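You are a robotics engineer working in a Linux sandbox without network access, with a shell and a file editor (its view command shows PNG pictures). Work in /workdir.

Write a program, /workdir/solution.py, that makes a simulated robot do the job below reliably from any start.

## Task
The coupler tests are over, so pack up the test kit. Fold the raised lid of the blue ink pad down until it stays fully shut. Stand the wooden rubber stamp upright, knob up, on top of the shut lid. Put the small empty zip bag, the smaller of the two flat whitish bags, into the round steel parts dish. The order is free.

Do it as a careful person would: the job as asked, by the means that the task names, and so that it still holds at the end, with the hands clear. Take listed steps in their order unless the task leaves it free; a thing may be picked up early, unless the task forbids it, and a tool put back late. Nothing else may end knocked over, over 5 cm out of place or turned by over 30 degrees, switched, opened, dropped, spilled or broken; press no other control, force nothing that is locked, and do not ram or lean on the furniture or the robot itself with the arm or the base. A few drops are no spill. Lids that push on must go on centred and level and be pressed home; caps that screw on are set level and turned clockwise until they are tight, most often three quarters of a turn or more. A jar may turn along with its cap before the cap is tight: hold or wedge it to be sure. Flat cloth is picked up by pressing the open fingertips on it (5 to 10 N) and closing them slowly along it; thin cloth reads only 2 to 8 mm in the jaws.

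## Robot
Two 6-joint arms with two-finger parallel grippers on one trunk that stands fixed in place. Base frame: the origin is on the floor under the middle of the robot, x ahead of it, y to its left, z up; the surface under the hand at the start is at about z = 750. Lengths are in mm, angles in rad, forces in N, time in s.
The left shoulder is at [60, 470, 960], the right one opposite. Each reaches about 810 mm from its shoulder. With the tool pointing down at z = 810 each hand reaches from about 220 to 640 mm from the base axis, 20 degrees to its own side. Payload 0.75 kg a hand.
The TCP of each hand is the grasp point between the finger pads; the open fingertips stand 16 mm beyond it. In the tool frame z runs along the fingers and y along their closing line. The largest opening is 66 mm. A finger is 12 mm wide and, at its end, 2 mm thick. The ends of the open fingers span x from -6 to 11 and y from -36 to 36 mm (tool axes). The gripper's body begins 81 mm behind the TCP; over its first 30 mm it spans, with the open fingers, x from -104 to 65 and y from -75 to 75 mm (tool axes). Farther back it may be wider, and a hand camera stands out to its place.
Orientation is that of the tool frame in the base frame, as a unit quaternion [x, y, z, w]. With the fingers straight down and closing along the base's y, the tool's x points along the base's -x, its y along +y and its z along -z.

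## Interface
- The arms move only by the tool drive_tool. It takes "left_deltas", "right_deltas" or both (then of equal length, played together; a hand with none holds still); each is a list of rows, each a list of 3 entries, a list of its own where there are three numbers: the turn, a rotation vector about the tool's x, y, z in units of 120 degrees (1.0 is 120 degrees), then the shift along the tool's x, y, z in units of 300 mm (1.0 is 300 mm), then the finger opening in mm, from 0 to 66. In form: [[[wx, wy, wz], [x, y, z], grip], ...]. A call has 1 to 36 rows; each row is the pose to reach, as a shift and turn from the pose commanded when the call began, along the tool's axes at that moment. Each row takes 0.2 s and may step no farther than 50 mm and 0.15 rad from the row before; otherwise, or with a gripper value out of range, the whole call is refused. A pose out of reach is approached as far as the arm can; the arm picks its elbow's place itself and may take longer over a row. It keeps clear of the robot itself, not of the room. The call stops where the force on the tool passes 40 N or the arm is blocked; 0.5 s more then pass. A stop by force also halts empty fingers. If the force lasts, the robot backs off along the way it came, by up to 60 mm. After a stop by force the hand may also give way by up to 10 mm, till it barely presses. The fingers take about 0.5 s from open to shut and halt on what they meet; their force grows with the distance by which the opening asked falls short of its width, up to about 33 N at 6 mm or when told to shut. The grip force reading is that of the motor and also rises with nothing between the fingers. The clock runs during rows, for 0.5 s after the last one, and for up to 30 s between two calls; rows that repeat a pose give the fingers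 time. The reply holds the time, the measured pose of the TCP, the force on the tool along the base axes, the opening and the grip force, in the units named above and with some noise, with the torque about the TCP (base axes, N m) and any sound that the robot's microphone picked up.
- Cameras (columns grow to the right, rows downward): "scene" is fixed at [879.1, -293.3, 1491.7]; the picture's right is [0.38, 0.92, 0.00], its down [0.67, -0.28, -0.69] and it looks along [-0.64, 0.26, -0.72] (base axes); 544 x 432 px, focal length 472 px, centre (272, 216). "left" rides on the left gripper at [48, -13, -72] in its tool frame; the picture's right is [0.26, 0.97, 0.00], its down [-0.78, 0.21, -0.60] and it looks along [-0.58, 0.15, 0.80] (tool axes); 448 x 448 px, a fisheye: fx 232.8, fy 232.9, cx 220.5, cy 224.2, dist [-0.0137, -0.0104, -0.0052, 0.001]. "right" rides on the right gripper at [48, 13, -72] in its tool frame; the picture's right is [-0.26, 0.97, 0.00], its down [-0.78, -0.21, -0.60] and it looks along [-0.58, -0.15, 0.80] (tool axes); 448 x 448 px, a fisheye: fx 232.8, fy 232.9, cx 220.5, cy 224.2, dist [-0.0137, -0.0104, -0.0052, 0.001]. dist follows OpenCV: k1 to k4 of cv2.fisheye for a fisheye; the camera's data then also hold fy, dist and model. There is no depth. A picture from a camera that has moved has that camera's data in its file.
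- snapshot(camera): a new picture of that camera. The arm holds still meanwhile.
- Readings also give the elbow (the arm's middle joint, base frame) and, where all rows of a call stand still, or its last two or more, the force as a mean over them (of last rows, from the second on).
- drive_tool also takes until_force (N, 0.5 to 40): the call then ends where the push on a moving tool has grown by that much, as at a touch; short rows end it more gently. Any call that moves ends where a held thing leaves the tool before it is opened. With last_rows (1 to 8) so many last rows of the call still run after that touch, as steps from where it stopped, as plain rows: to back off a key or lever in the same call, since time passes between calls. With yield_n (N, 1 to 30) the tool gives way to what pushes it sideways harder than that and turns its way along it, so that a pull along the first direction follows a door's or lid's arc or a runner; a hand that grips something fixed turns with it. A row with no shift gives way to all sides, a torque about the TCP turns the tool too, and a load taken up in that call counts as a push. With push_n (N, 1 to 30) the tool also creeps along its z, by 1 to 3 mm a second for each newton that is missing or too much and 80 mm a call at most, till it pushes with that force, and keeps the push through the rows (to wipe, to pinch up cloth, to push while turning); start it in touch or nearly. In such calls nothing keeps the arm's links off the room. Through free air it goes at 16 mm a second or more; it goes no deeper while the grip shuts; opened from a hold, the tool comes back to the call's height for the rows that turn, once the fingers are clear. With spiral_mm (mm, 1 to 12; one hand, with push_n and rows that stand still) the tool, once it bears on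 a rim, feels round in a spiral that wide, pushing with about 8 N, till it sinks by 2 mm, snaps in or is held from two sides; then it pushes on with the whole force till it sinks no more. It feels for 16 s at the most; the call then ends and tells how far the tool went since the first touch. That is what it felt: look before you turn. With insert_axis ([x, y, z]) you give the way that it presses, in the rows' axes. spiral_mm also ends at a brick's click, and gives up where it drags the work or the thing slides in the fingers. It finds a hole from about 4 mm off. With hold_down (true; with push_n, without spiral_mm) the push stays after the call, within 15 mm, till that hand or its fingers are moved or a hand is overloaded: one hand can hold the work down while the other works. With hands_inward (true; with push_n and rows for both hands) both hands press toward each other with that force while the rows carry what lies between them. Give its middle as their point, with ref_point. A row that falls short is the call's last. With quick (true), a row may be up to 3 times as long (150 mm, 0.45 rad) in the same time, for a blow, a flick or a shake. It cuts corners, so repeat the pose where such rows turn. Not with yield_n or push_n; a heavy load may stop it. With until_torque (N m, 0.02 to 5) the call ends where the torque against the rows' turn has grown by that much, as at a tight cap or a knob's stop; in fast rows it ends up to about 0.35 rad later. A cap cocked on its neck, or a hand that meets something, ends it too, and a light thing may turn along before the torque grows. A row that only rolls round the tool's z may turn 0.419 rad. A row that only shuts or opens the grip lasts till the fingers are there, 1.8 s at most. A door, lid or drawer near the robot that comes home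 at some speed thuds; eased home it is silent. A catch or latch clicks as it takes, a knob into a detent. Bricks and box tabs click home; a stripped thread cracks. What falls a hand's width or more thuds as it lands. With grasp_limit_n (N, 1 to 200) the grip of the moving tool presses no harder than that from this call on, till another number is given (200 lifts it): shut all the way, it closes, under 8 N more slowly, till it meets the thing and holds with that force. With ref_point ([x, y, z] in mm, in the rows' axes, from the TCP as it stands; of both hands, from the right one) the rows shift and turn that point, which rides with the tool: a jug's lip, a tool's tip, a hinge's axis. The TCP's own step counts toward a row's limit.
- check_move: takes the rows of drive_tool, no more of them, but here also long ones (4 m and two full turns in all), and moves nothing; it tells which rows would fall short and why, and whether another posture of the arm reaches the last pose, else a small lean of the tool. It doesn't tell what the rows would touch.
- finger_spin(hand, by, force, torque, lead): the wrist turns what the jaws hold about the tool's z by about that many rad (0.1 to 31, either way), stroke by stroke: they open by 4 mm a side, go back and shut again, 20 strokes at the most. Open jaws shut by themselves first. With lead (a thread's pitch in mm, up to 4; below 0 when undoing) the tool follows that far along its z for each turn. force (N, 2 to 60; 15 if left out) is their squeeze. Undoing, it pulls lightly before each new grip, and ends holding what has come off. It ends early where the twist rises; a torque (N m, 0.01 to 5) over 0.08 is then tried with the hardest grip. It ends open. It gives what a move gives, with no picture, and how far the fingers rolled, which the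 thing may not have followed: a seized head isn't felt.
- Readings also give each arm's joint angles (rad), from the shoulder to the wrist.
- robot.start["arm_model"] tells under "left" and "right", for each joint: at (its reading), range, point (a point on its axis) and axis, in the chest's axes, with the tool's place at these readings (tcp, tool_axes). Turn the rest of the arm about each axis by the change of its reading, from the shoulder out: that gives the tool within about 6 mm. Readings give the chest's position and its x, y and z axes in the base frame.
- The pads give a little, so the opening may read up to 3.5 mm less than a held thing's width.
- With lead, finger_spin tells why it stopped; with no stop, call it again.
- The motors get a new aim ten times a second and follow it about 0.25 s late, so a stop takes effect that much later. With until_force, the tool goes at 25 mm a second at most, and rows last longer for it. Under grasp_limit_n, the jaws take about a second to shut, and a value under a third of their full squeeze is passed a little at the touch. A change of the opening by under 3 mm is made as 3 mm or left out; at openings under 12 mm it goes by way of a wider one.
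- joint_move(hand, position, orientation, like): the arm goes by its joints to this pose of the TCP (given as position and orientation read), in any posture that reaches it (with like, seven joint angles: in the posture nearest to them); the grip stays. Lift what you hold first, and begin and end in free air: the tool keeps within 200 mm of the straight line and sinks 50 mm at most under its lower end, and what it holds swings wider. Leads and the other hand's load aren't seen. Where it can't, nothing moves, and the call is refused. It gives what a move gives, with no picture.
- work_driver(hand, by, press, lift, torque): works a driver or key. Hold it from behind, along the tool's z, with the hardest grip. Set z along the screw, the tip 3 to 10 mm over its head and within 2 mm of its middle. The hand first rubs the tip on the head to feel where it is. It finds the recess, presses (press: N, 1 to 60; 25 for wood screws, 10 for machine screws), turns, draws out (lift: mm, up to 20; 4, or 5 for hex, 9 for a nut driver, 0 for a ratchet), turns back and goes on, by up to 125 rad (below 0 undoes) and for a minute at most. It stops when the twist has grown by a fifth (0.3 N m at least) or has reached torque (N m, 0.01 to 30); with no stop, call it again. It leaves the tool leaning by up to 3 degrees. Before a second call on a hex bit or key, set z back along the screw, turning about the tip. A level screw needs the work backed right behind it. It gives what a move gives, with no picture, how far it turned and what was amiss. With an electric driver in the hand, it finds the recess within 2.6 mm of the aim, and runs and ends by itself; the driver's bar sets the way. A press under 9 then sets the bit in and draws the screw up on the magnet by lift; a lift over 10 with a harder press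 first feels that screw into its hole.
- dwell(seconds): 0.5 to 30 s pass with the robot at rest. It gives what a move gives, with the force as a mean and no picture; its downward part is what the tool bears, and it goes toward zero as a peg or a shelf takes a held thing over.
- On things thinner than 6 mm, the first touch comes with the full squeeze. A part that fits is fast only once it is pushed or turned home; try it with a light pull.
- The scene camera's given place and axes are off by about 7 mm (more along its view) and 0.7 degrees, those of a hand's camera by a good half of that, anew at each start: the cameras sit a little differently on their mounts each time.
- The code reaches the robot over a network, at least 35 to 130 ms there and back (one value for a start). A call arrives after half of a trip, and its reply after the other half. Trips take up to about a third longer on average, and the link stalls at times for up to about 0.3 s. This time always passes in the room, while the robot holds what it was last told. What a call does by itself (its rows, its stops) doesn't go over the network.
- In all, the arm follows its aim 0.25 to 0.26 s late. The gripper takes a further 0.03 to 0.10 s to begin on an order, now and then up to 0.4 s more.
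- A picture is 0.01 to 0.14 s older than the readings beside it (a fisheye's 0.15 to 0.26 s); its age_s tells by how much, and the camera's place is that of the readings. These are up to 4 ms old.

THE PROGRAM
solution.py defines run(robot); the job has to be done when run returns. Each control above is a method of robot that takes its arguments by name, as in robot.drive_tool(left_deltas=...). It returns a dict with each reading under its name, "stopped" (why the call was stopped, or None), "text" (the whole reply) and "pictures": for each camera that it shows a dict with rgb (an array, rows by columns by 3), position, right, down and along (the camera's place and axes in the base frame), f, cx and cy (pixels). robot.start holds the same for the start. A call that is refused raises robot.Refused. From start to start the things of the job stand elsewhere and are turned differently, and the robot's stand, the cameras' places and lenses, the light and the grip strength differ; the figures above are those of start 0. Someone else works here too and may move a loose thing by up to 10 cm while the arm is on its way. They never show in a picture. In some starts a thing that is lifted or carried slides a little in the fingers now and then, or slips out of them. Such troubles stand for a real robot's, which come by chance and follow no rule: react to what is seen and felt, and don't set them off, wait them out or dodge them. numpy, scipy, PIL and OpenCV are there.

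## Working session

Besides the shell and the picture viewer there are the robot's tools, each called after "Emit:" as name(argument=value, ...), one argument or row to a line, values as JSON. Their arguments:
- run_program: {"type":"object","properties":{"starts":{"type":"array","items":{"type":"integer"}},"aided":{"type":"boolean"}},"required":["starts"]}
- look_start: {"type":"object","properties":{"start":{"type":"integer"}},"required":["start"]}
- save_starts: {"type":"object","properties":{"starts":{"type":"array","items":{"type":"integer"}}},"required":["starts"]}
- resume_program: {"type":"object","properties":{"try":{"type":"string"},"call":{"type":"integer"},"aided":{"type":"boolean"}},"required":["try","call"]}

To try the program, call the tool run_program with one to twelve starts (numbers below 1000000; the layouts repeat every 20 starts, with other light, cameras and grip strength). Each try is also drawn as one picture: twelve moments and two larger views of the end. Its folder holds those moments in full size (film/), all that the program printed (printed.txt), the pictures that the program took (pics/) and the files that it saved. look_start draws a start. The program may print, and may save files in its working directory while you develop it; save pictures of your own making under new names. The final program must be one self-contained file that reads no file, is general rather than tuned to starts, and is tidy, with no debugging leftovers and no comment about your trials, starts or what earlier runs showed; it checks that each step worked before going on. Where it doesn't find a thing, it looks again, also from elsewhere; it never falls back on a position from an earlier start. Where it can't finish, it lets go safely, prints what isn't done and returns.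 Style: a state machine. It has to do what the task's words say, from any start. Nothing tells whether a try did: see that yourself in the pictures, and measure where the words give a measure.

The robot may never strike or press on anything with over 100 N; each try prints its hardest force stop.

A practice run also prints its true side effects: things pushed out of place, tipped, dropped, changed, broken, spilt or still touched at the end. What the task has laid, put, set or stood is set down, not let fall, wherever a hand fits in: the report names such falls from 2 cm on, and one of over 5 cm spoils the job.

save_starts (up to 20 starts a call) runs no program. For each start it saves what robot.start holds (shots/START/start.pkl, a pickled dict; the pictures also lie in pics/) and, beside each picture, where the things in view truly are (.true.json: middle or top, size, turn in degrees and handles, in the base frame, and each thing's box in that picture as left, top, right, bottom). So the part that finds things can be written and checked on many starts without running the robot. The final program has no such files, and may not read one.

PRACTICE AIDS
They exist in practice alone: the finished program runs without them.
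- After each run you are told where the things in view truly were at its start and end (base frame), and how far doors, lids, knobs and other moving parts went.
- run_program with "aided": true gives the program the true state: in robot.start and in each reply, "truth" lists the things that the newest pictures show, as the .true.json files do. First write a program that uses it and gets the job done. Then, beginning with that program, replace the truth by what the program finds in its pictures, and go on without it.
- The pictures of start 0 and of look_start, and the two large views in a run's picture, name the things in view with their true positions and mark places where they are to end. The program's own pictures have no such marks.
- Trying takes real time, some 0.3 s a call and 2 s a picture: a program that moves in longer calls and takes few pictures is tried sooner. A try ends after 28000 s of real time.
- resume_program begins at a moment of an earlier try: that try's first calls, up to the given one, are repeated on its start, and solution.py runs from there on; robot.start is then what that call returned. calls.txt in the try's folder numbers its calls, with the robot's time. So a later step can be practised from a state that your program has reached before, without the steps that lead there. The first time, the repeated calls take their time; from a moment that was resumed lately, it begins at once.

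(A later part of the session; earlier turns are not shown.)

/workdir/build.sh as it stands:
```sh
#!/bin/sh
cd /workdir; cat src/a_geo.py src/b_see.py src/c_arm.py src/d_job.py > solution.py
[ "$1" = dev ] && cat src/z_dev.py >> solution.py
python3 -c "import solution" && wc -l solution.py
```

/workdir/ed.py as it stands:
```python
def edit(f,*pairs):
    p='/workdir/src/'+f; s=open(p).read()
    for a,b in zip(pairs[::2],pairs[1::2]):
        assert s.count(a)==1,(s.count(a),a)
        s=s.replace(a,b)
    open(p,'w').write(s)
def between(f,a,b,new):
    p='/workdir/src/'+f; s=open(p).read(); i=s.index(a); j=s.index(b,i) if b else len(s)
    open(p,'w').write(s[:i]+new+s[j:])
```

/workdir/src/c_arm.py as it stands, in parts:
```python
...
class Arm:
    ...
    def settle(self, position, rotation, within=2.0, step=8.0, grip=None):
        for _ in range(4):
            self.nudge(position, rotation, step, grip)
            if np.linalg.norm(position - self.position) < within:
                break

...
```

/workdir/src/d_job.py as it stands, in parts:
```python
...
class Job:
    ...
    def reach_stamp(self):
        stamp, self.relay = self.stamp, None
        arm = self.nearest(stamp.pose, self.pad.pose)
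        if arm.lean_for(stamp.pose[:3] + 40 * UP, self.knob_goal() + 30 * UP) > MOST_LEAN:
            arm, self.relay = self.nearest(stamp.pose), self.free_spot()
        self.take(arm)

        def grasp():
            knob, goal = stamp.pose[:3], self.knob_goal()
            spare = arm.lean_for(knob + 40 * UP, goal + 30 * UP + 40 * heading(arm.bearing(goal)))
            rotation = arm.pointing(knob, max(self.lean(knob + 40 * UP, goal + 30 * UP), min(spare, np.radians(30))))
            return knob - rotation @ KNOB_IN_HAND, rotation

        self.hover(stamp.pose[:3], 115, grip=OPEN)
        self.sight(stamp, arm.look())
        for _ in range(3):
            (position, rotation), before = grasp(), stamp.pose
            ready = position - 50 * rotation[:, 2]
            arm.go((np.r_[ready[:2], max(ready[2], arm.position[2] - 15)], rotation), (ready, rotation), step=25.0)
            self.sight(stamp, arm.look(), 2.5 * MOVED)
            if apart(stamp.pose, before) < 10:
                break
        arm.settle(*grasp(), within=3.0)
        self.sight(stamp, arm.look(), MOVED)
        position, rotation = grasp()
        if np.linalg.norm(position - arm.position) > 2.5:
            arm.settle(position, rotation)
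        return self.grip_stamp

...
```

Emit:
run_program(
  starts=[4,10,14],
  aided=true,
)

```text
start 4: the program ran to its end; ended at 202 s after 115 calls; force stops 0; side effects: none; picture: runs/013_start4/film.png
truly, at the start (base frame, mm): ink pad lid middle [460.0, 75.0, 790.0], turned to 110.5 degrees (shut 0.0, open 178.0); rubber stamp middle [301.0, -40.0, 788.0], turned 118.0 degrees; ink pad middle [410.0, 98.0, 757.0], turned -114.0 degrees; zip bag middle [663.0, -152.0, 754.0], its own corners [[636.0, -129.0, 753.0], [644.0, -181.0, 754.0], [689.0, -174.0, 754.0], [682.0, -122.0, 753.0]], 100% lying open; dish top [401.0, -304.0, 764.0], turned 5.0 degrees; tweezers middle [553.0, 184.0, 757.0], turned -58.0 degrees; tweezers leg middle [555.0, 189.0, 757.0], turned to -0.0 degrees (shut 0.0, open 5.0); steel parts dish middle [401.0, -304.0, 771.0], turned 5.0 degrees; scratched height gauge middle [595.0, -31.0, 759.0], turned 180.0 degrees; grey height gauge middle [636.0, -24.0, 760.0], turned -53.0 degrees; black height gauge middle [579.0, -88.0, 763.0], turned -154.0 degrees; blister pack middle [693.0, 69.0, 756.0], turned -96.0 degrees; studded height gauge middle [616.0, -66.0, 759.0], turned -82.0 degrees; brown height gauge middle [670.0, -20.0, 761.0], turned 0.0 degrees; cross screwdriver middle [670.0, 360.0, 765.0], turned -4.0 degrees; coupler sprue middle [682.0, -56.0, 756.0], turned -65.0 degrees
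truly, at the end (base frame, mm): ink pad lid middle [410.0, 97.0, 766.0], turned to -0.0 degrees (shut 0.0, open 178.0); rubber stamp middle [409.0, 99.0, 806.0], turned 137.0 degrees; ink pad middle [410.0, 97.0, 757.0], turned -114.0 degrees; zip bag middle [391.0, -304.0, 769.0], its own corners [[380.0, -282.0, 766.0], [372.0, -328.0, 765.0], [413.0, -319.0, 764.0], [410.0, -284.0, 773.0]], 69% lying open; dish top [401.0, -304.0, 764.0], turned 5.0 degrees; steel parts dish middle [401.0, -304.0, 771.0], turned 5.0 degrees; model shunter middle [560.0, -585.0, 794.0], turned -90.0 degrees
truly, parts that move: ink pad lid turns from 0 (shut) to 178 (open) degrees: 110.5 at the start, -0 to 110.5 on the way, -0 at the end; tweezers leg turns from 0 (shut) to 5 (open) degrees: -0 at the start, -0 to -0 on the way, -0 at the end; keyboard second alt key slides from 0 (shut) to 4 (open) mm: -0 at the start, -0 to -0 on the way, -0 at the end; keyboard fn key slides from 0 (shut) to 4 (open) mm: -0 at the start, -0 to -0 on the way, -0 at the end; keyboard menu key slides from 0 (shut) to 4 (open) mm: -0 at the start, -0 to -0 on the way, -0 at the end; keyboard forward arrow key slides from 0 (shut) to 4 (open) mm: -0 at the start, -0 to -0 on the way, -0 at the end; keyboard back arrow key slides from 0 (shut) to 4 (open) mm: -0 at the start, -0 to -0 on the way, -0 at the end; keyboard second ctrl key slides from 0 (shut) to 4 (open) mm: -0 at the start, -0 to -0 on the way, -0 at the end
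Done.

start 10: the program ran to its end; ended at 184 s after 107 calls; force stops 0; side effects: none; picture: runs/013_start10/film.png
truly, at the start (base frame, mm): ink pad lid middle [385.0, 66.0, 790.0], turned to 110.5 degrees (shut 0.0, open 178.0); rubber stamp middle [403.0, -176.0, 788.0], turned 167.0 degrees; ink pad middle [350.0, 109.0, 757.0], turned -141.0 degrees; zip bag middle [613.0, -202.0, 754.0], its own corners [[586.0, -179.0, 753.0], [594.0, -231.0, 754.0], [639.0, -224.0, 754.0], [632.0, -173.0, 753.0]], 100% lying open; dish top [299.0, -397.0, 764.0], turned 24.0 degrees; tweezers middle [503.0, 134.0, 757.0], turned -58.0 degrees; tweezers leg middle [505.0, 139.0, 757.0], turned to -0.0 degrees (shut 0.0, open 5.0); black height gauge middle [529.0, -139.0, 763.0], turned -154.0 degrees; steel parts dish middle [299.0, -397.0, 771.0], turned 24.0 degrees; studded height gauge middle [566.0, -116.0, 759.0], turned -82.0 degrees; scratched height gauge middle [545.0, -81.0, 759.0], turned 180.0 degrees; grey height gauge middle [586.0, -74.0, 760.0], turned -53.0 degrees; leaflet bag middle [580.0, -370.0, 753.0], its own corners [[540.0, -329.0, 753.0], [536.0, -406.0, 753.0], [619.0, -412.0, 753.0], [624.0, -334.0, 753.0]], 100% lying open; brown height gauge middle [620.0, -71.0, 761.0], turned 0.0 degrees; coupler sprue middle [632.0, -106.0, 756.0], turned -65.0 degrees; half used sprue middle [645.0, -135.0, 754.0], turned -53.0 degrees
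truly, at the end (base frame, mm): ink pad lid middle [353.0, 109.0, 766.0], turned to -0.0 degrees (shut 0.0, open 178.0); rubber stamp middle [355.0, 111.0, 806.0], turned -170.0 degrees; ink pad middle [353.0, 109.0, 757.0], turned -141.0 degrees; zip bag middle [288.0, -400.0, 771.0], its own corners [[272.0, -379.0, 766.0], [268.0, -423.0, 771.0], [304.0, -412.0, 766.0], [313.0, -383.0, 770.0]], 65% lying open; dish top [299.0, -397.0, 764.0], turned 24.0 degrees; sprue offcut middle [311.0, -405.0, 765.0], turned 59.0 degrees; steel parts dish middle [299.0, -397.0, 771.0], turned 24.0 degrees; small screwdriver middle [540.0, 455.0, 754.0], turned 28.0 degrees; model shunter middle [510.0, -635.0, 794.0], turned -90.0 degrees; leaflet bag middle [580.0, -370.0, 753.0], its own corners [[540.0, -329.0, 753.0], [536.0, -406.0, 753.0], [619.0, -412.0, 753.0], [624.0, -334.0, 753.0]], 100% lying open; test card middle [300.0, 800.0, 750.0], turned -84.0 degrees; cross screwdriver middle [620.0, 310.0, 765.0], turned -4.0 degrees; speed knob middle [621.0, -662.0, 818.0], turned to 0.0 degrees (shut 0.0, open 270.0); art brush middle [630.0, 380.0, 755.0], turned 7.0 degrees
truly, parts that move: ink pad lid turns from 0 (shut) to 178 (open) degrees: 110.5 at the start, -0 to 110.5 on the way, -0 at the end; tweezers leg turns from 0 (shut) to 5 (open) degrees: -0 at the start, -0 to -0 on the way, -0 at the end; speed knob turns from 0 (shut) to 270 (open) degrees: 0 at the start, 0 to 0 on the way, 0 at the end; keyboard second alt key slides from 0 (shut) to 4 (open) mm: -0 at the start, -0 to -0 on the way, -0 at the end; keyboard fn key slides from 0 (shut) to 4 (open) mm: -0 at the start, -0 to -0 on the way, -0 at the end; keyboard space key slides from 0 (shut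) to 4 (open) mm: -0 at the start, -0 to -0 on the way, -0 at the end; keyboard down arrow key slides from 0 (shut) to 4 (open) mm: -0 at the start, -0 to -0 on the way, -0 at the end; keyboard forward arrow key slides from 0 (shut) to 4 (open) mm: -0 at the start, -0 to -0 on the way, -0 at the end
Done.

start 14: the program ran to its end; ended at 195 s after 108 calls; force stops 0; side effects: none; picture: runs/013_start14/film.png
truly, at the start (base frame, mm): ink pad lid middle [270.0, 21.0, 790.0], turned to 110.5 degrees (shut 0.0, open 178.0); rubber stamp middle [377.0, -58.0, 788.0], turned -30.0 degrees; ink pad middle [289.0, 73.0, 757.0], turned 160.0 degrees; zip bag middle [613.0, -102.0, 754.0], its own corners [[586.0, -79.0, 753.0], [594.0, -131.0, 754.0], [639.0, -124.0, 754.0], [632.0, -73.0, 753.0]], 100% lying open; dish top [285.0, -202.0, 764.0], turned 58.0 degrees; sprue offcut middle [299.0, -202.0, 765.0], turned 93.0 degrees; steel parts dish middle [285.0, -202.0, 771.0], turned 58.0 degrees; sprue offcut middle [269.0, -204.0, 765.0], turned 78.0 degrees; tweezers middle [503.0, 234.0, 757.0], turned -58.0 degrees; tweezers leg middle [505.0, 239.0, 757.0], turned to -0.0 degrees (shut 0.0, open 5.0); black height gauge middle [529.0, -39.0, 763.0], turned -154.0 degrees; leaflet bag middle [580.0, -270.0, 753.0], its own corners [[541.0, -229.0, 753.0], [536.0, -306.0, 753.0], [619.0, -312.0, 753.0], [624.0, -234.0, 753.0]], 100% lying open; scratched height gauge middle [545.0, 19.0, 759.0], turned 180.0 degrees; studded height gauge middle [566.0, -16.0, 759.0], turned -82.0 degrees; blister pack middle [643.0, 119.0, 756.0], turned -96.0 degrees; half used sprue middle [645.0, -35.0, 754.0], turned -53.0 degrees
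truly, at the end (base frame, mm): ink pad lid middle [289.0, 73.0, 766.0], turned to -0.0 degrees (shut 0.0, open 178.0); rubber stamp middle [286.0, 77.0, 806.0], turned -14.0 degrees; ink pad middle [289.0, 73.0, 757.0], turned 159.0 degrees; zip bag middle [277.0, -211.0, 770.0], its own corners [[259.0, -196.0, 766.0], [270.0, -242.0, 767.0], [300.0, -215.0, 764.0], [285.0, -186.0, 780.0]], 61% lying open; dish top [285.0, -202.0, 764.0], turned 58.0 degrees; model shunter middle [510.0, -535.0, 794.0], turned -90.0 degrees; sprue offcut middle [269.0, -204.0, 765.0], turned 78.0 degrees; sprue offcut middle [299.0, -202.0, 765.0], turned 93.0 degrees; steel parts dish middle [285.0, -202.0, 771.0], turned 58.0 degrees; tweezers middle [503.0, 234.0, 757.0], turned -58.0 degrees; speed knob middle [621.0, -562.0, 818.0], turned to 0.0 degrees (shut 0.0, open 270.0); open wagon middle [510.0, -720.0, 785.0], turned -90.0 degrees; tweezers leg middle [505.0, 239.0, 757.0], turned to -0.0 degrees (shut 0.0, open 5.0); direction slider middle [601.0, -640.0, 815.0], slid to 18.0 (shut 0.0, open 18.0); cross screwdriver middle [620.0, 410.0, 765.0], turned -4.0 degrees; leaflet bag middle [580.0, -270.0, 753.0], its own corners [[541.0, -229.0, 753.0], [536.0, -306.0, 753.0], [619.0, -312.0, 753.0], [624.0, -234.0, 753.0]], 100% lying open
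truly, parts that move: ink pad lid turns from 0 (shut) to 178 (open) degrees: 110.5 at the start, -0 to 110.5 on the way, -0 at the end; tweezers leg turns from 0 (shut) to 5 (open) degrees: -0 at the start, -0 to -0 on the way, -0 at the end; speed knob turns from 0 (shut) to 270 (open) degrees: 0 at the start, 0 to 0 on the way, 0 at the end; direction slider slides from 0 (shut) to 18 (open) mm: 18 at the start, 18 to 18 on the way, 18 at the end; throttle power key slides from 0 (shut) to 2 (open) mm: -0 at the start, -0 to -0 on the way, -0 at the end
Done.
```

```bash
cd /workdir && cut -c1-150 runs/013_start4/out.txt | grep -v ' > ' | awk '/miss/{printf "%s\n",$0; next} /==/{print; next} {printf "%s ", substr($0,1,75)}' | sed 's/  */ /g' | cut -c1-190 | head -125
```

```text
0 == survey right
0 == choose right
0 == search right
0 == reach_lid right
1 r 12 [ 278.9 -469.7 998.6] gap 66.0 F [11.6 0.5 3.7] 1 miss [-1.1 0.3 -1.4] [-0.7 -0.3 0. ] sides [-1 -1 1 0 -1 -1] extra [0 0 0 0 0 0]
2 l 11 [428.7 71.9 921.3] gap 66.0 F [-16.4 18.5 -3.8] 2 miss [-0.3 -0.5 2.3] [-0.1 -0.4 0.1] sides [ 1 1 -1 0 1 -1] extra [0 0 0 0 0 0]
4 l 6 [507.9 56.4 864.9] gap 0.0 F [-18.6 16.5 -0. ] 4 miss [ 1.6 -0.3 6.7] [ 0.1 -0.2 0.1] sides [-1 1 -1 1 -1 -1] extra [0 0 0 0 0 0]
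6 l 13 [504.3 63.1 814.3] gap 0.0 F [ 3. -2. 5.6] 6 miss [2.9 1.7 5.6] [ 0. -0.1 -0.1] sides [-1 1 1 -1 -1 -1] extra [0 0 0 0 0 0]
7 l 4 [499. 59.5 809.6] gap 0.0 F [ 2.8 -1.9 5.4] 7 miss [-2.4 -1.9 0.9] [-0.1 0. -0.1] sides [ 1 1 1 -1 -1 1] extra [ 6 5 10 -1 -13 4]
8 l 4 [501.5 61.2 808.1] gap 0.0 F [-14.5 12.3 3.6] 8 miss [ 0.1 -0.2 -0.6] [ 0. -0.1 -0.1] sides [-1 1 -1 1 -1 -1] extra [ 0 8 8 2 -15 -5]
9 == fold_lid left
10 l 6 [492.8 64.9 806.5] gap 0.0 F [ 20.3 -17.8 -5.7] 10 miss [-1.2 0.3 -4.2] [0.1 0.4 0.1] sides [ 1 -1 1 -1 -1 1] extra [ -1 7 7 2 -12 -8]
11 l 4 [489.6 67.7 813.3] gap 0.0 F [ 19.8 -17.9 -5.5] 11 miss [0.2 0.9 0.1] [-0.3 -0.1 0.2] sides [ 1 -1 1 -1 -1 1] extra [ 0 1 5 -2 -10 -2]
12 l 5 [485.6 68. 817.1] gap 0.0 F [ 17.8 -16.2 -5.5] 12 miss [ 0.6 -0.9 -0.1] [ 0.2 -0.1 0.1] sides [ 1 -1 1 1 -1 1] extra [-1 3 1 4 -7 -2]
13 l 5 [479.5 71.6 820.1] gap 0.0 F [ 19.1 -16.7 -5.1] 13 miss [-0.2 0.3 -0.8] [-0.2 0.1 0.3] sides [ 1 -1 1 -1 -1 1] extra [ 0 1 4 0 -5 2]
15 l 5 [473.3 74.1 823.9] gap 0.0 F [ 18.1 -16.6 -5. ] 15 miss [ 0.4 -0.8 -0.9] [-0.2 0.2 -0.2] sides [ 1 -1 1 -1 -1 1] extra [-1 0 4 4 -7 4]
16 l 5 [466.2 77.9 828.9] gap 0.0 F [ 17. -16.2 -4.7] 16 miss [-1.2 0.5 1.1] [ 0.3 -0.2 -0.3] sides [ 1 -1 1 1 -1 -1] extra [ -2 -7 15 7 -15 -3]
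17 l 6 [457.1 82.8 830.7] gap 0.0 F [ 16.6 -15.4 -4.5] 17 miss [ 1. 0.2 -0.2] [ 0.3 -0.3 0. ] sides [ 1 -1 1 -1 -1 1] extra [-2 1 3 2 -7 -4]
18 l 4 [450.7 85.8 831.2] gap 0.0 F [ 15.5 -14.9 -5.1] 18 miss [-0.1 0.7 -0.2] [-0.2 0.2 0.2] sides [ 1 -1 1 -1 -1 1] extra [ 1 2 -1 -3 1 3]
20 l 4 [445.4 86.1 831.4] gap 0.0 F [ 15.1 -14.3 -5.9] 20 miss [ 0.6 -0.7 -0. ] [ 0.1 -0.3 0.3] sides [ 1 -1 1 -1 -1 1] extra [ 1 1 1 -1 -4 4]
21 l 4 [438.8 88.4 830.3] gap 0.0 F [ 15.6 -14.7 -4.8] 21 miss [-0.7 -0.8 -0.4] [-0.4 0.1 -0.2] sides [ 1 -1 1 -1 -1 1] extra [ 1 1 1 -2 1 10]
22 l 5 [433.4 91.2 829.6] gap 0.0 F [ 14.4 -15.2 -4.9] 22 miss [-0.9 -0.3 0.2] [-0. 0.5 -0.3] sides [ 1 -1 1 1 -1 -1] extra [-3 -2 5 8 -4 -4]
23 l 6 [429.2 95.4 827.5] gap 0.0 F [ 14.4 -14.3 -5.1] 23 miss [-0.1 1.7 -0. ] [ 0.2 -0. 0.1] sides [ 1 -1 1 -1 -1 1] extra [ -4 -4 11 5 -15 -7]
25 l 4 [425.1 96.6 824.5] gap 0.0 F [ 13.9 -13.6 -5.5] 25 miss [1.3 0. 0.2] [ 0.2 -0.3 0.2] sides [ 1 -1 1 -1 -1 1] extra [ -1 0 3 0 -10 2]
26 l 4 [419.4 98.5 821.5] gap 0.0 F [ 14. -13.5 -5.7] 26 miss [ 0.1 -0.1 0.2] [ 0. -0.1 -0.4] sides [ 1 -1 1 -1 -1 1] extra [ 2 1 1 -2 -3 8]
27 l 5 [415.1 99.9 818.1] gap 0.0 F [ 13.4 -13. -5.3] 27 miss [ 0. -0.6 0.3] [-0.2 0.2 0.3] sides [ 1 -1 1 -1 -1 -1] extra [ 2 2 0 -2 -1 1]
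28 l 5 [410.4 102.6 813.5] gap 0.0 F [ 13. -13.4 -5.8] 28 miss [-0.8 0.3 -0.3] [ 0. -0.2 -0.1] sides [ 1 -1 1 1 -1 1] extra [ 0 -1 7 2 -9 1]
29 l 4 [407.9 103.6 811. ] gap 0.0 F [ 12.5 -12.5 -5.6] 29 miss [ 0.2 -0.3 1.6] [-0. -0. 0.] sides [ 1 -1 1 1 -1 1] extra [-1 2 0 3 -2 -2]
31 l 5 [404.8 105.6 804.5] gap 0.0 F [ 2.1 -1.4 5.7] 31 miss [ 0.1 0.8 -0.8] [ 0.1 -0.2 0. ] sides [ 1 1 1 -1 -1 1] extra [-2 4 2 4 -6 -2]
32 l 4 [401.5 105.5 800.3] gap 0.0 F [ 1.2 -0.8 5.5] 32 miss [-0.6 -0.5 0.1] [-0.1 0.2 0.1] sides [ 1 1 1 -1 -1 1] extra [ 0 5 -4 3 2 0]
33 l 4 [400.1 107. 795. ] gap 0.0 F [ 2.4 -1.9 6.1] 33 miss [0. 0.1 0.2] [-0.1 0.3 0.1] sides [ 1 1 1 -1 -1 1] extra [-2 4 0 5 -5 -1]
34 l 3 [399.6 107.7 792.1] gap 0.0 F [ 2.8 -2. 5.9] 34 miss [0.4 0.4 0. ] [ 0.1 -0.2 -0.4] sides [ 1 1 1 -1 -1 1] extra [ -2 2 6 4 -16 2]
35 l 4 [398.3 107.5 789.3] gap 0.0 F [ 2.3 -1.5 6.2] 35 miss [-0.2 -0.1 0. ] [ 0.1 -0.2 -0.1] sides [ 1 1 1 -1 -1 -1] extra [ -1 4 2 5 -10 -5]
36 l 3 [398.2 107.9 786.2] gap 0.0 F [ 2.6 -2.1 6. ] 36 miss [ 0.3 0. -0.2] [ 0.1 -0.2 0. ] sides [ 1 1 1 -1 -1 -1] extra [-1 5 -1 5 -4 -7]
36 == press_lid left
37 l 3 [398.4 107.5 785.4] gap 0.0 F [-2.2 2.6 7.5] 37 miss [ 0.2 -0.4 1.2] [ 0. -0.1 0.5] sides [ 1 1 1 -1 -1 -1] extra [-1 6 -4 4 2 -6]
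38 l 3 [398.4 107.5 785.4] gap 0.0 F [-5.8 5.7 9.1] 39 l 3 [398.5 107.4 785.3] gap 0.0 F [-5.8 5.8 11.9] 40 l 3 [398.8 107.1 785.2] gap 0.0 F [-8. 8.5 15.3] 41 l 11 [398.4 107.2 838.4] gap 0
42 == choose left
42 == search left
42 == reach_stamp left
43 l 5 [398.4 106.5 897.9] gap 0.0 F [ 0.8 -0.9 -9. ] 43 miss [ 0. -0.7 -0.8] [-0. 0.2 0.4] sides [ 1 -1 -1 -1 1 -1] extra [-1 6 -4 4 2 -6]
44 l 12 [294.9 -27.6 929.9] gap 65.8 F [-10.2 22.3 -4.4] 44 miss [0.4 0.1 2.4] [-0.3 0.1 0.1] sides [ 1 1 -1 1 1 -1] extra [0 0 0 0 0 0]
46 l 8 [304.8 -33.1 858.5] gap 65.8 F [ 0.7 -3. 5.5] 46 miss [1.5 1.8 2.5] [-0.5 -0.2 0.1] sides [-1 1 1 1 -1 -1] extra [0 0 0 0 0 0]
48 l 9 [306.8 -35.2 811.1] gap 65.8 F [ 1.8 -3.2 5.5] 48 miss [3.2 1.8 4. ] [-0.1 0.3 0.1] sides [-1 1 1 1 -1 -1] extra [0 0 0 0 0 0]
49 l 4 [301.4 -37.2 803.6] gap 65.8 F [ 3.4 -5.5 4.4] 49 miss [-2.2 -0.2 -3.5] [-0.1 -0.1 0.2] sides [ 1 1 1 1 -1 1] extra [ 6 3 9 2 -16 6]
50 l 4 [304.3 -38. 809.5] gap 65.8 F [-10.7 21.7 1.3] 50 miss [ 0.7 -1. 2.4] [-0.2 -0.1 -0.1] sides [-1 1 -1 1 1 -1] extra [ 1 3 -4 5 -1 4]
52 l 4 [305.3 -37.1 804.3] gap 65.8 F [ 11.4 -24.2 -4.5] 52 miss [ 0.4 1.4 -2.2] [ 0.2 0.2 -0.2] sides [-1 -1 1 1 -1 -1] extra [ 0 2 5 9 -9 0]
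53 l 4 [304. -40.1 807.4] gap 65.8 F [ 0.9 -1.8 -7.2] 53 miss [-0.9 -1.6 0.9] [-0.1 -0.1 0.3] sides [ 1 -1 -1 -1 1 -1] extra [ 3 0 2 5 -8 1]
54 l 4 [304.6 -37.1 804.5] gap 65.8 F [ 11.9 -25.5 -5.4] 54 miss [-0.3 1.4 -2. ] [-0.2 0.1 0.1] sides [-1 -1 1 1 -1 -1] extra [ 0 -2 9 8 -11 2]
55 l 4 [306.5 -39. 808.1] gap 65.8 F [-10. 19.7 0.6] 55 miss [ 1.6 -0.5 1.6] [ 0.1 -0.4 -0.1] sides [-1 1 -1 1 1 -1] extra [-1 -1 -1 11 -3 1]
55 == grip_stamp left
56 l 3 [307.2 -38.7 807.9] gap 35.9 F [-7.8 15.1 1. ] 57 l 3 [307.2 -38.7 809.1] gap 22.6 F [-6.6 14.3 1.7] 58 l 8 [306.8 -38.2 837.9] gap 22.6 F [ 0.6 -0.6 -9.3] 58 miss [-0.4 0.5 -3.2] [ 0
58 == carry_stamp left
59 l 12 [412.1 94.6 852.9] gap 22.6 F [ 15.4 -16.7 -3.8] 59 miss [-2. -2.5 -0.2] [ 0.5 0.2 -0.2] sides [-1 -1 1 1 -1 -1] extra [ 2 2 -1 9 0 3]
60 == set_stamp left
61 l 6 [413.2 98.4 836.8] gap 22.6 F [ 1.6 -2. 5.5] 61 miss [-1.3 -1.9 0.8] [ 0.3 0.1 -0.2] sides [-1 1 1 -1 -1 1] extra [ 2 2 -1 9 0 3]
63 l 5 [413.7 102.5 828.8] gap 22.6 F [ 14.6 -15.8 -5.1] 63 miss [-0.5 0.6 -2.6] [ 0. 0.4 -0.2] sides [-1 -1 1 1 -1 -1] extra [-1 1 5 4 -5 0]
64 l 4 [413.4 103.5 826.6] gap 22.6 F [ 3.3 -3.7 4.8] 64 miss [-0.3 1. -0.2] [ 0.1 -0.1 -0. ] sides [-1 1 1 1 -1 -1] extra [ 0 -5 6 3 -8 -2]
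65 l 3 [414. 103. 826.3] gap 22.6 F [ 2.4 -3.6 5.7] 66 l 3 [414.4 102.8 826.1] gap 22.6 F [-1.2 0.5 6.7] 67 l 3 [414.6 102.3 825.8] gap 22.6 F [-1.6 1.2 7.8] 68 l 3 [414.7 102.3 825.8] gap 2
72 == check_stamp left
73 == choose left
73 == search left
73 == reach_bag left
74 l 3 [415.7 101.7 900. ] gap 66.0 F [ 1.1 -0.6 -8.8] 74 miss [ 0.5 -0.9 0.9] [0. 0. 0.] sides [-1 -1 -1 1 1 -1] extra [ 0 -5 6 3 -8 -2]
75 l 23 [ 279.3 469.3 1000.7] gap 66.0 F [12.5 -0.9 1.5] 75 miss [-0.7 -0.7 1.6] [ 0.6 -0.3 0.1] sides [-1 -1 1 -1 1 -1] extra [0 0 0 0 0 0]
76 r 24 [ 593.2 -187.3 886.3] gap 35.9 F [ 2.2 -0.1 5.6] 76 miss [-1.1 0.9 4.1] [-0.1 -0.2 0.1] sides [ 1 1 1 -1 -1 -1] extra [0 0 0 0 0 0]
78 r 7 [ 637.2 -162.8 820.7] gap 35.9 F [-20.2 -10.9 2.3] 78 miss [-1.3 2.2 5. ] [-0.4 0.1 -0.2] sides [ 1 1 -1 -1 1 -1] extra [0 0 0 0 0 0]
80 r 9 [ 663.8 -148.5 787.9] gap 35.9 F [-25.2 -14.6 3.1] 80 miss [0.6 1.4 4.7] [-0.4 -0.2 0.4] sides [ 1 1 -1 -1 1 1] extra [0 0 0 0 0 0]
81 r 4 [ 662.7 -149.3 781.9] gap 35.9 F [2.8 0.6 4.8] 81 miss [-0.5 0.6 -1.3] [ 0.1 0.1 -0.3] sides [ 1 1 1 -1 -1 1] extra [ 1 4 8 -11 -8 1]
82 == pinch_bag right
83 r 4 [ 662.5 -150.9 774.6] gap 35.9 F [-0.4 0.4 5. ] 83 miss [-0.7 0.5 -0.5] [ 0. -0. -0.] sides [-1 1 1 1 -1 1] extra [ -1 0 11 -8 -10 2]
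84 r 3 [ 662.3 -151.1 771.8] gap 35.9 F [-7.8 -3.9 5.4] 84 miss [-0.2 -0.2 -0.8] [-0. 0.1 0. ] sides [-1 1 1 1 -1 1] extra [-2 2 5 -7 -6 0]
85 r 3 [ 662.3 -151.2 770.4] gap 35.9 F [-14.7 -7.6 6.5] 86 r 3 [ 663.2 -150.8 770.6] gap 35.9 F [1.6 1.5 5.6] 87 r 3 [ 663.7 -150.6 770.5] gap 35.9 F [0.8 0.8 6.8] 88 r 3 [ 663.8 -150.6 770
97 == carry_bag right
98 r 21 [ 413.8 -317.6 854.2] gap 1.8 F [13.3 6.8 -4.1] 98 miss [-1.3 -1.4 -3.3] [-0.3 0.2 0.2] sides [-1 -1 1 1 -1 1] extra [-2 2 5 -7 -6 0]
100 r 5 [ 398.2 -304.8 834.2] gap 1.8 F [1.9 0.1 6. ] 100 miss [-1.4 -0.3 -1.9] [-0. 0.3 -0. ] sides [ 1 1 1 1 -1 1] extra [-2 2 5 -7 -6 0]
101 == drop_bag right
102 r 9 [ 399. -304. 789.2] gap 1.8 F [0.5 0.1 5.8] 102 miss [-2.5 -0.3 -1.8] [-0.2 0.2 -0.3] sides [ 1 1 1 -1 -1 1] extra [-2 2 5 -7 -6 0]
103 r 4 [ 401.5 -302.9 790.9] gap 1.8 F [-11.2 -5.4 3.3] 103 miss [ 0. 0.8 -0.1] [-0.1 -0. -0.3] sides [ 1 1 -1 -1 1 1] extra [ -3 1 -2 -10 -1 6]
105 r 3 [ 401.8 -303. 790.9] gap 7.5 F [-6.7 -3.2 3.7] 106 r 3 [ 402. -303.1 790.9] gap 15.6 F [-6.5 -3.2 3.6] 107 r 3 [ 402.5 -303.2 791. ] gap 27.6 F [-4.4 -2.5 3.7] 108 r 3 [ 402.5 -303.2
109 == check_bag right
110 == choose right
110 == review right
111 r 5 [ 401.9 -305.8 896.4] gap 43.4 F [ 1. 1.6 -8.4] 111 miss [-0.1 -1.3 -2.8] [ 0.1 -0.1 0. ] sides [ 1 -1 -1 1 1 -1] extra [ -4 0 -1 -13 -1 12]
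112 r 18 [ 277.7 -469.6 998.9] gap 43.4 F [11.3 1.7 0.8] 112 miss [-2.3 0.4 -0.3] [-0.9 0.1 -0. ] sides [-1 -1 1 1 1 -1] extra [0 0 0 0 0 0]
113 l 24 [409.5 103.7 922.6] gap 66.0 F [-13.1 14. -2.5] 113 miss [ 0.4 -0.2 1.5] [-0.3 -0.1 0.1] sides [ 1 1 -1 -1 1 -1] extra [0 0 0 0 0 0]
113 == check_stamp left
114 == choose left
114 == finish left
115 l 23 [ 279.2 470.4 1000.4] gap 66.0 F [12.1 -1. 1.7] 115 miss [-0.8 0.4 1.1] [ 0.6 -0.2 0. ] sides [-1 -1 1 -1 1 -1] extra [0 0 0 0 0 0]
```

```bash
cd /workdir && python3 - <<'E'
from ed import *
edit('d_job.py','''        if np.linalg.norm(position - arm.position) > 2.5:
            arm.settle(position, rotation)''','''        if np.linalg.norm(position - arm.position) > 3.5:
            arm.settle(position, rotation, within=3.0)''')
E
./build.sh dev
```

```text
1369 solution.py
```

Emit:
run_program(
  starts=[16,17,18,19,21,22,23,24,25,27,28,29],
  aided=true,
)

```text
start 16: the program ran to its end; ended at 189 s after 110 calls; force stops 0; side effects: none; picture: runs/014_start16/film.png
truly, at the start (base frame, mm): ink pad lid middle [381.0, 50.0, 790.0], turned to 110.5 degrees (shut 0.0, open 178.0); rubber stamp middle [358.0, -90.0, 788.0], turned -101.0 degrees; ink pad middle [360.0, 101.0, 757.0], turned -158.0 degrees; zip bag middle [663.0, -152.0, 754.0], its own corners [[636.0, -129.0, 753.0], [644.0, -181.0, 754.0], [689.0, -174.0, 754.0], [682.0, -123.0, 753.0]], 100% lying open; dish top [305.0, -301.0, 764.0], turned -18.0 degrees; sprue offcut middle [299.0, -287.0, 765.0], turned 2.0 degrees; steel parts dish middle [305.0, -301.0, 771.0], turned -18.0 degrees; sprue offcut middle [309.0, -315.0, 765.0], turned 17.0 degrees; tweezers middle [553.0, 184.0, 757.0], turned -58.0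 degrees; tweezers leg middle [555.0, 189.0, 757.0], turned to -0.0 degrees (shut 0.0, open 5.0); black height gauge middle [579.0, -89.0, 763.0], turned -154.0 degrees; scratched height gauge middle [595.0, -31.0, 759.0], turned 180.0 degrees; leaflet bag middle [630.0, -320.0, 753.0], its own corners [[590.0, -279.0, 753.0], [586.0, -356.0, 753.0], [669.0, -362.0, 753.0], [674.0, -284.0, 753.0]], 100% lying open; grey height gauge middle [636.0, -24.0, 760.0], turned -53.0 degrees; studded height gauge middle [616.0, -66.0, 759.0], turned -82.0 degrees; blister pack middle [693.0, 69.0, 756.0], turned -96.0 degrees
truly, at the end (base frame, mm): ink pad lid middle [361.0, 99.0, 766.0], turned to -0.0 degrees (shut 0.0, open 178.0); rubber stamp middle [360.0, 97.0, 806.0], turned -91.0 degrees; ink pad middle [361.0, 99.0, 757.0], turned -158.0 degrees; zip bag middle [294.0, -304.0, 771.0], its own corners [[274.0, -290.0, 765.0], [279.0, -330.0, 768.0], [316.0, -312.0, 764.0], [308.0, -279.0, 774.0]], 59% lying open; dish top [305.0, -301.0, 764.0], turned -18.0 degrees; sprue offcut middle [309.0, -316.0, 765.0], turned 17.0 degrees; steel parts dish middle [305.0, -301.0, 771.0], turned -18.0 degrees; sprue offcut middle [299.0, -286.0, 765.0], turned 0.0 degrees; model shunter middle [560.0, -585.0, 794.0], turned -90.0 degrees; small screwdriver middle [590.0, 505.0, 754.0], turned 28.0 degrees
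truly, parts that move: ink pad lid turns from 0 (shut) to 178 (open) degrees: 110.5 at the start, -0 to 110.5 on the way, -0 at the end; tweezers leg turns from 0 (shut) to 5 (open) degrees: -0 at the start, -0 to -0 on the way, -0 at the end; keyboard second alt key slides from 0 (shut) to 4 (open) mm: -0 at the start, -0 to -0 on the way, -0 at the end; keyboard fn key slides from 0 (shut) to 4 (open) mm: -0 at the start, -0 to -0 on the way, -0 at the end; model shunter axle turns from 0 (shut) to 360 (open) degrees: 0 at the start, 0 to 0 on the way, 0 at the end; model shunter axle turns from 0 (shut) to 360 (open) degrees: 0 at the start, 0 to 0 on the way, 0 at the end; model shunter axle turns from 0 (shut) to 360 (open) degrees: 0 at the start, 0 to 0 on the way, 0 at the end
Done.

start 17: the program ran to its end; ended at 200 s after 112 calls; force stops 0; side effects: none; picture: runs/014_start17/film.png
truly, at the start (base frame, mm): ink pad lid middle [379.0, 48.0, 790.0], turned to 110.5 degrees (shut 0.0, open 178.0); rubber stamp middle [433.0, -118.0, 788.0], turned -68.0 degrees; ink pad middle [434.0, 52.0, 757.0], turned 94.0 degrees; zip bag middle [663.0, -152.0, 754.0], its own corners [[636.0, -129.0, 753.0], [644.0, -181.0, 754.0], [689.0, -174.0, 754.0], [682.0, -122.0, 753.0]], 100% lying open; dish top [311.0, -325.0, 764.0], turned -31.0 degrees; sprue offcut middle [309.0, -310.0, 765.0], turned -11.0 degrees; sprue offcut middle [312.0, -339.0, 765.0], turned 4.0 degrees; steel parts dish middle [311.0, -325.0, 771.0], turned -31.0 degrees; tweezers middle [553.0, 184.0, 757.0], turned -58.0 degrees; tweezers leg middle [555.0, 189.0, 757.0], turned to -0.0 degrees (shut 0.0, open 5.0); leaflet bag middle [630.0, -320.0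, 753.0], its own corners [[591.0, -278.0, 753.0], [586.0, -356.0, 753.0], [669.0, -362.0, 753.0], [674.0, -284.0, 753.0]], 100% lying open; scratched height gauge middle [595.0, -31.0, 759.0], turned 180.0 degrees; black height gauge middle [579.0, -88.0, 763.0], turned -154.0 degrees; model shunter middle [560.0, -585.0, 794.0], turned -90.0 degrees; coupler box middle [633.0, 4.0, 754.0], turned -132.0 degrees; studded height gauge middle [616.0, -66.0, 759.0], turned -82.0 degrees
truly, at the end (base frame, mm): ink pad lid middle [439.0, 47.0, 766.0], turned to -0.0 degrees (shut 0.0, open 178.0); rubber stamp middle [439.0, 46.0, 806.0], turned -58.0 degrees; ink pad middle [439.0, 47.0, 757.0], turned 94.0 degrees; zip bag middle [302.0, -327.0, 771.0], its own corners [[286.0, -310.0, 764.0], [289.0, -353.0, 772.0], [322.0, -339.0, 765.0], [315.0, -302.0, 776.0]], 59% lying open; dish top [311.0, -325.0, 764.0], turned -31.0 degrees; sprue offcut middle [313.0, -343.0, 765.0], turned 0.0 degrees; steel parts dish middle [311.0, -325.0, 771.0], turned -31.0 degrees; sprue offcut middle [309.0, -310.0, 765.0], turned -11.0 degrees; model shunter middle [560.0, -585.0, 794.0], turned -90.0 degrees; tweezers middle [553.0, 184.0, 757.0], turned -58.0 degrees
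truly, parts that move: ink pad lid turns from 0 (shut) to 178 (open) degrees: 110.5 at the start, -0 to 110.5 on the way, -0 at the end; tweezers leg turns from 0 (shut) to 5 (open) degrees: -0 at the start, -0 to -0 on the way, -0 at the end; model shunter axle turns from 0 (shut) to 360 (open) degrees: 0 at the start, 0 to 0 on the way, 0 at the end; model shunter axle turns from 0 (shut) to 360 (open) degrees: 0 at the start, 0 to 0 on the way, 0 at the end; model shunter axle turns from 0 (shut) to 360 (open) degrees: 0 at the start, 0 to 0 on the way, 0 at the end
Done.

start 18: the program ran to its end; ended at 199 s after 111 calls; force stops 0; side effects: none; picture: runs/014_start18/film.png
truly, at the start (base frame, mm): ink pad lid middle [302.0, 159.0, 790.0], turned to 110.5 degrees (shut 0.0, open 178.0); rubber stamp middle [289.0, -55.0, 788.0], turned -60.0 degrees; ink pad middle [274.0, 111.0, 757.0], turned -30.0 degrees; zip bag middle [613.0, -102.0, 754.0], its own corners [[586.0, -79.0, 753.0], [594.0, -131.0, 754.0], [639.0, -124.0, 754.0], [632.0, -73.0, 753.0]], 100% lying open; dish top [283.0, -328.0, 764.0], turned 16.0 degrees; tweezers middle [503.0, 234.0, 757.0], turned -58.0 degrees; tweezers leg middle [505.0, 239.0, 757.0], turned to -0.0 degrees (shut 0.0, open 5.0); black height gauge middle [529.0, -39.0, 763.0], turned -154.0 degrees; whisker coupler middle [565.0, 41.0, 760.0], turned 95.0 degrees; scratched height gauge middle [545.0, 19.0, 759.0], turned 180.0 degrees; studded height gauge middle [566.0, -16.0, 759.0], turned -82.0 degrees; sprue offcut middle [270.0, -319.0, 765.0], turned 36.0 degrees; coupler box middle [583.0, 54.0, 754.0], turned -132.0 degrees; steel parts dish middle [283.0, -328.0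, 771.0], turned 16.0 degrees; sprue offcut middle [294.0, -337.0, 765.0], turned 51.0 degrees; grey height gauge middle [586.0, 26.0, 760.0], turned -53.0 degrees
truly, at the end (base frame, mm): ink pad lid middle [275.0, 108.0, 766.0], turned to -0.0 degrees (shut 0.0, open 178.0); rubber stamp middle [275.0, 108.0, 806.0], turned -52.0 degrees; ink pad middle [275.0, 108.0, 757.0], turned -30.0 degrees; zip bag middle [274.0, -334.0, 771.0], its own corners [[253.0, -323.0, 765.0], [257.0, -353.0, 782.0], [280.0, -354.0, 768.0], [293.0, -311.0, 764.0]], 58% lying open; dish top [283.0, -328.0, 764.0], turned 16.0 degrees; sprue offcut middle [294.0, -337.0, 765.0], turned 51.0 degrees; steel parts dish middle [283.0, -328.0, 771.0], turned 16.0 degrees; sprue offcut middle [269.0, -318.0, 765.0], turned 40.0 degrees; model shunter middle [510.0, -535.0, 794.0], turned -90.0 degrees; tweezers middle [503.0, 234.0, 757.0], turned -58.0 degrees; speed knob middle [621.0, -562.0, 818.0], turned to 0.0 degrees (shut 0.0, open 270.0); tweezers leg middle [505.0, 239.0, 757.0], turned to -0.0 degrees (shut 0.0, open 5.0); open wagon middle [510.0, -720.0, 785.0], turned -90.0 degrees; direction slider middle [601.0, -640.0, 815.0], slid to 18.0 (shut 0.0, open 18.0); cross screwdriver middle [620.0, 410.0, 765.0], turned -4.0 degrees; leaflet bag middle [580.0, -270.0, 753.0], its own corners [[541.0, -229.0, 753.0], [536.0, -306.0, 753.0], [619.0, -312.0, 753.0], [624.0, -234.0, 753.0]], 100% lying open
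truly, parts that move: ink pad lid turns from 0 (shut) to 178 (open) degrees: 110.5 at the start, -0 to 110.5 on the way, -0 at the end; tweezers leg turns from 0 (shut) to 5 (open) degrees: -0 at the start, -0 to -0 on the way, -0 at the end; speed knob turns from 0 (shut) to 270 (open) degrees: 0 at the start, 0 to 0 on the way, 0 at the end; keyboard second alt key slides from 0 (shut) to 4 (open) mm: -0 at the start, -0 to -0 on the way, -0 at the end; keyboard fn key slides from 0 (shut) to 4 (open) mm: -0 at the start, -0 to -0 on the way, -0 at the end; keyboard menu key slides from 0 (shut) to 4 (open) mm: -0 at the start, -0 to -0 on the way, -0 at the end; model shunter axle turns from 0 (shut) to 360 (open) degrees: 0 at the start, 0 to 0 on the way, 0 at the end; model shunter axle turns from 0 (shut) to 360 (open) degrees: 0 at the start, 0 to 0 on the way, 0 at the end
Done.

start 19: the program ran to its end; ended at 263 s after 135 calls; force stops 0; side effects: none; picture: runs/014_start19/film.png
truly, at the start (base frame, mm): ink pad lid middle [371.0, 14.0, 790.0], turned to 110.5 degrees (shut 0.0, open 178.0); rubber stamp middle [329.0, -206.0, 788.0], turned -61.0 degrees; ink pad middle [407.0, 56.0, 757.0], turned 139.0 degrees; zip bag middle [663.0, -252.0, 754.0], its own corners [[636.0, -229.0, 753.0], [644.0, -281.0, 754.0], [689.0, -274.0, 754.0], [682.0, -223.0, 753.0]], 100% lying open; dish top [295.0, -406.0, 764.0], turned 161.0 degrees; sprue offcut middle [291.0, -392.0, 765.0], turned -164.0 degrees; steel parts dish middle [295.0, -406.0, 771.0], turned 161.0 degrees; sprue offcut middle [300.0, -421.0, 765.0], turned -179.0 degrees; black height gauge middle [579.0, -189.0, 763.0], turned -154.0 degrees; studded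 height gauge middle [616.0, -166.0, 759.0], turned -82.0 degrees; leaflet bag middle [630.0, -420.0, 753.0], its own corners [[590.0, -379.0, 753.0], [586.0, -456.0, 753.0], [669.0, -462.0, 753.0], [674.0, -384.0, 753.0]], 100% lying open; scratched height gauge middle [595.0, -131.0, 759.0], turned 180.0 degrees; grey height gauge middle [636.0, -124.0, 760.0], turned -53.0 degrees; brown height gauge middle [670.0, -121.0, 761.0], turned 0.0 degrees; coupler sprue middle [682.0, -156.0, 756.0], turned -65.0 degrees; half used sprue middle [695.0, -185.0, 754.0], turned -53.0 degrees
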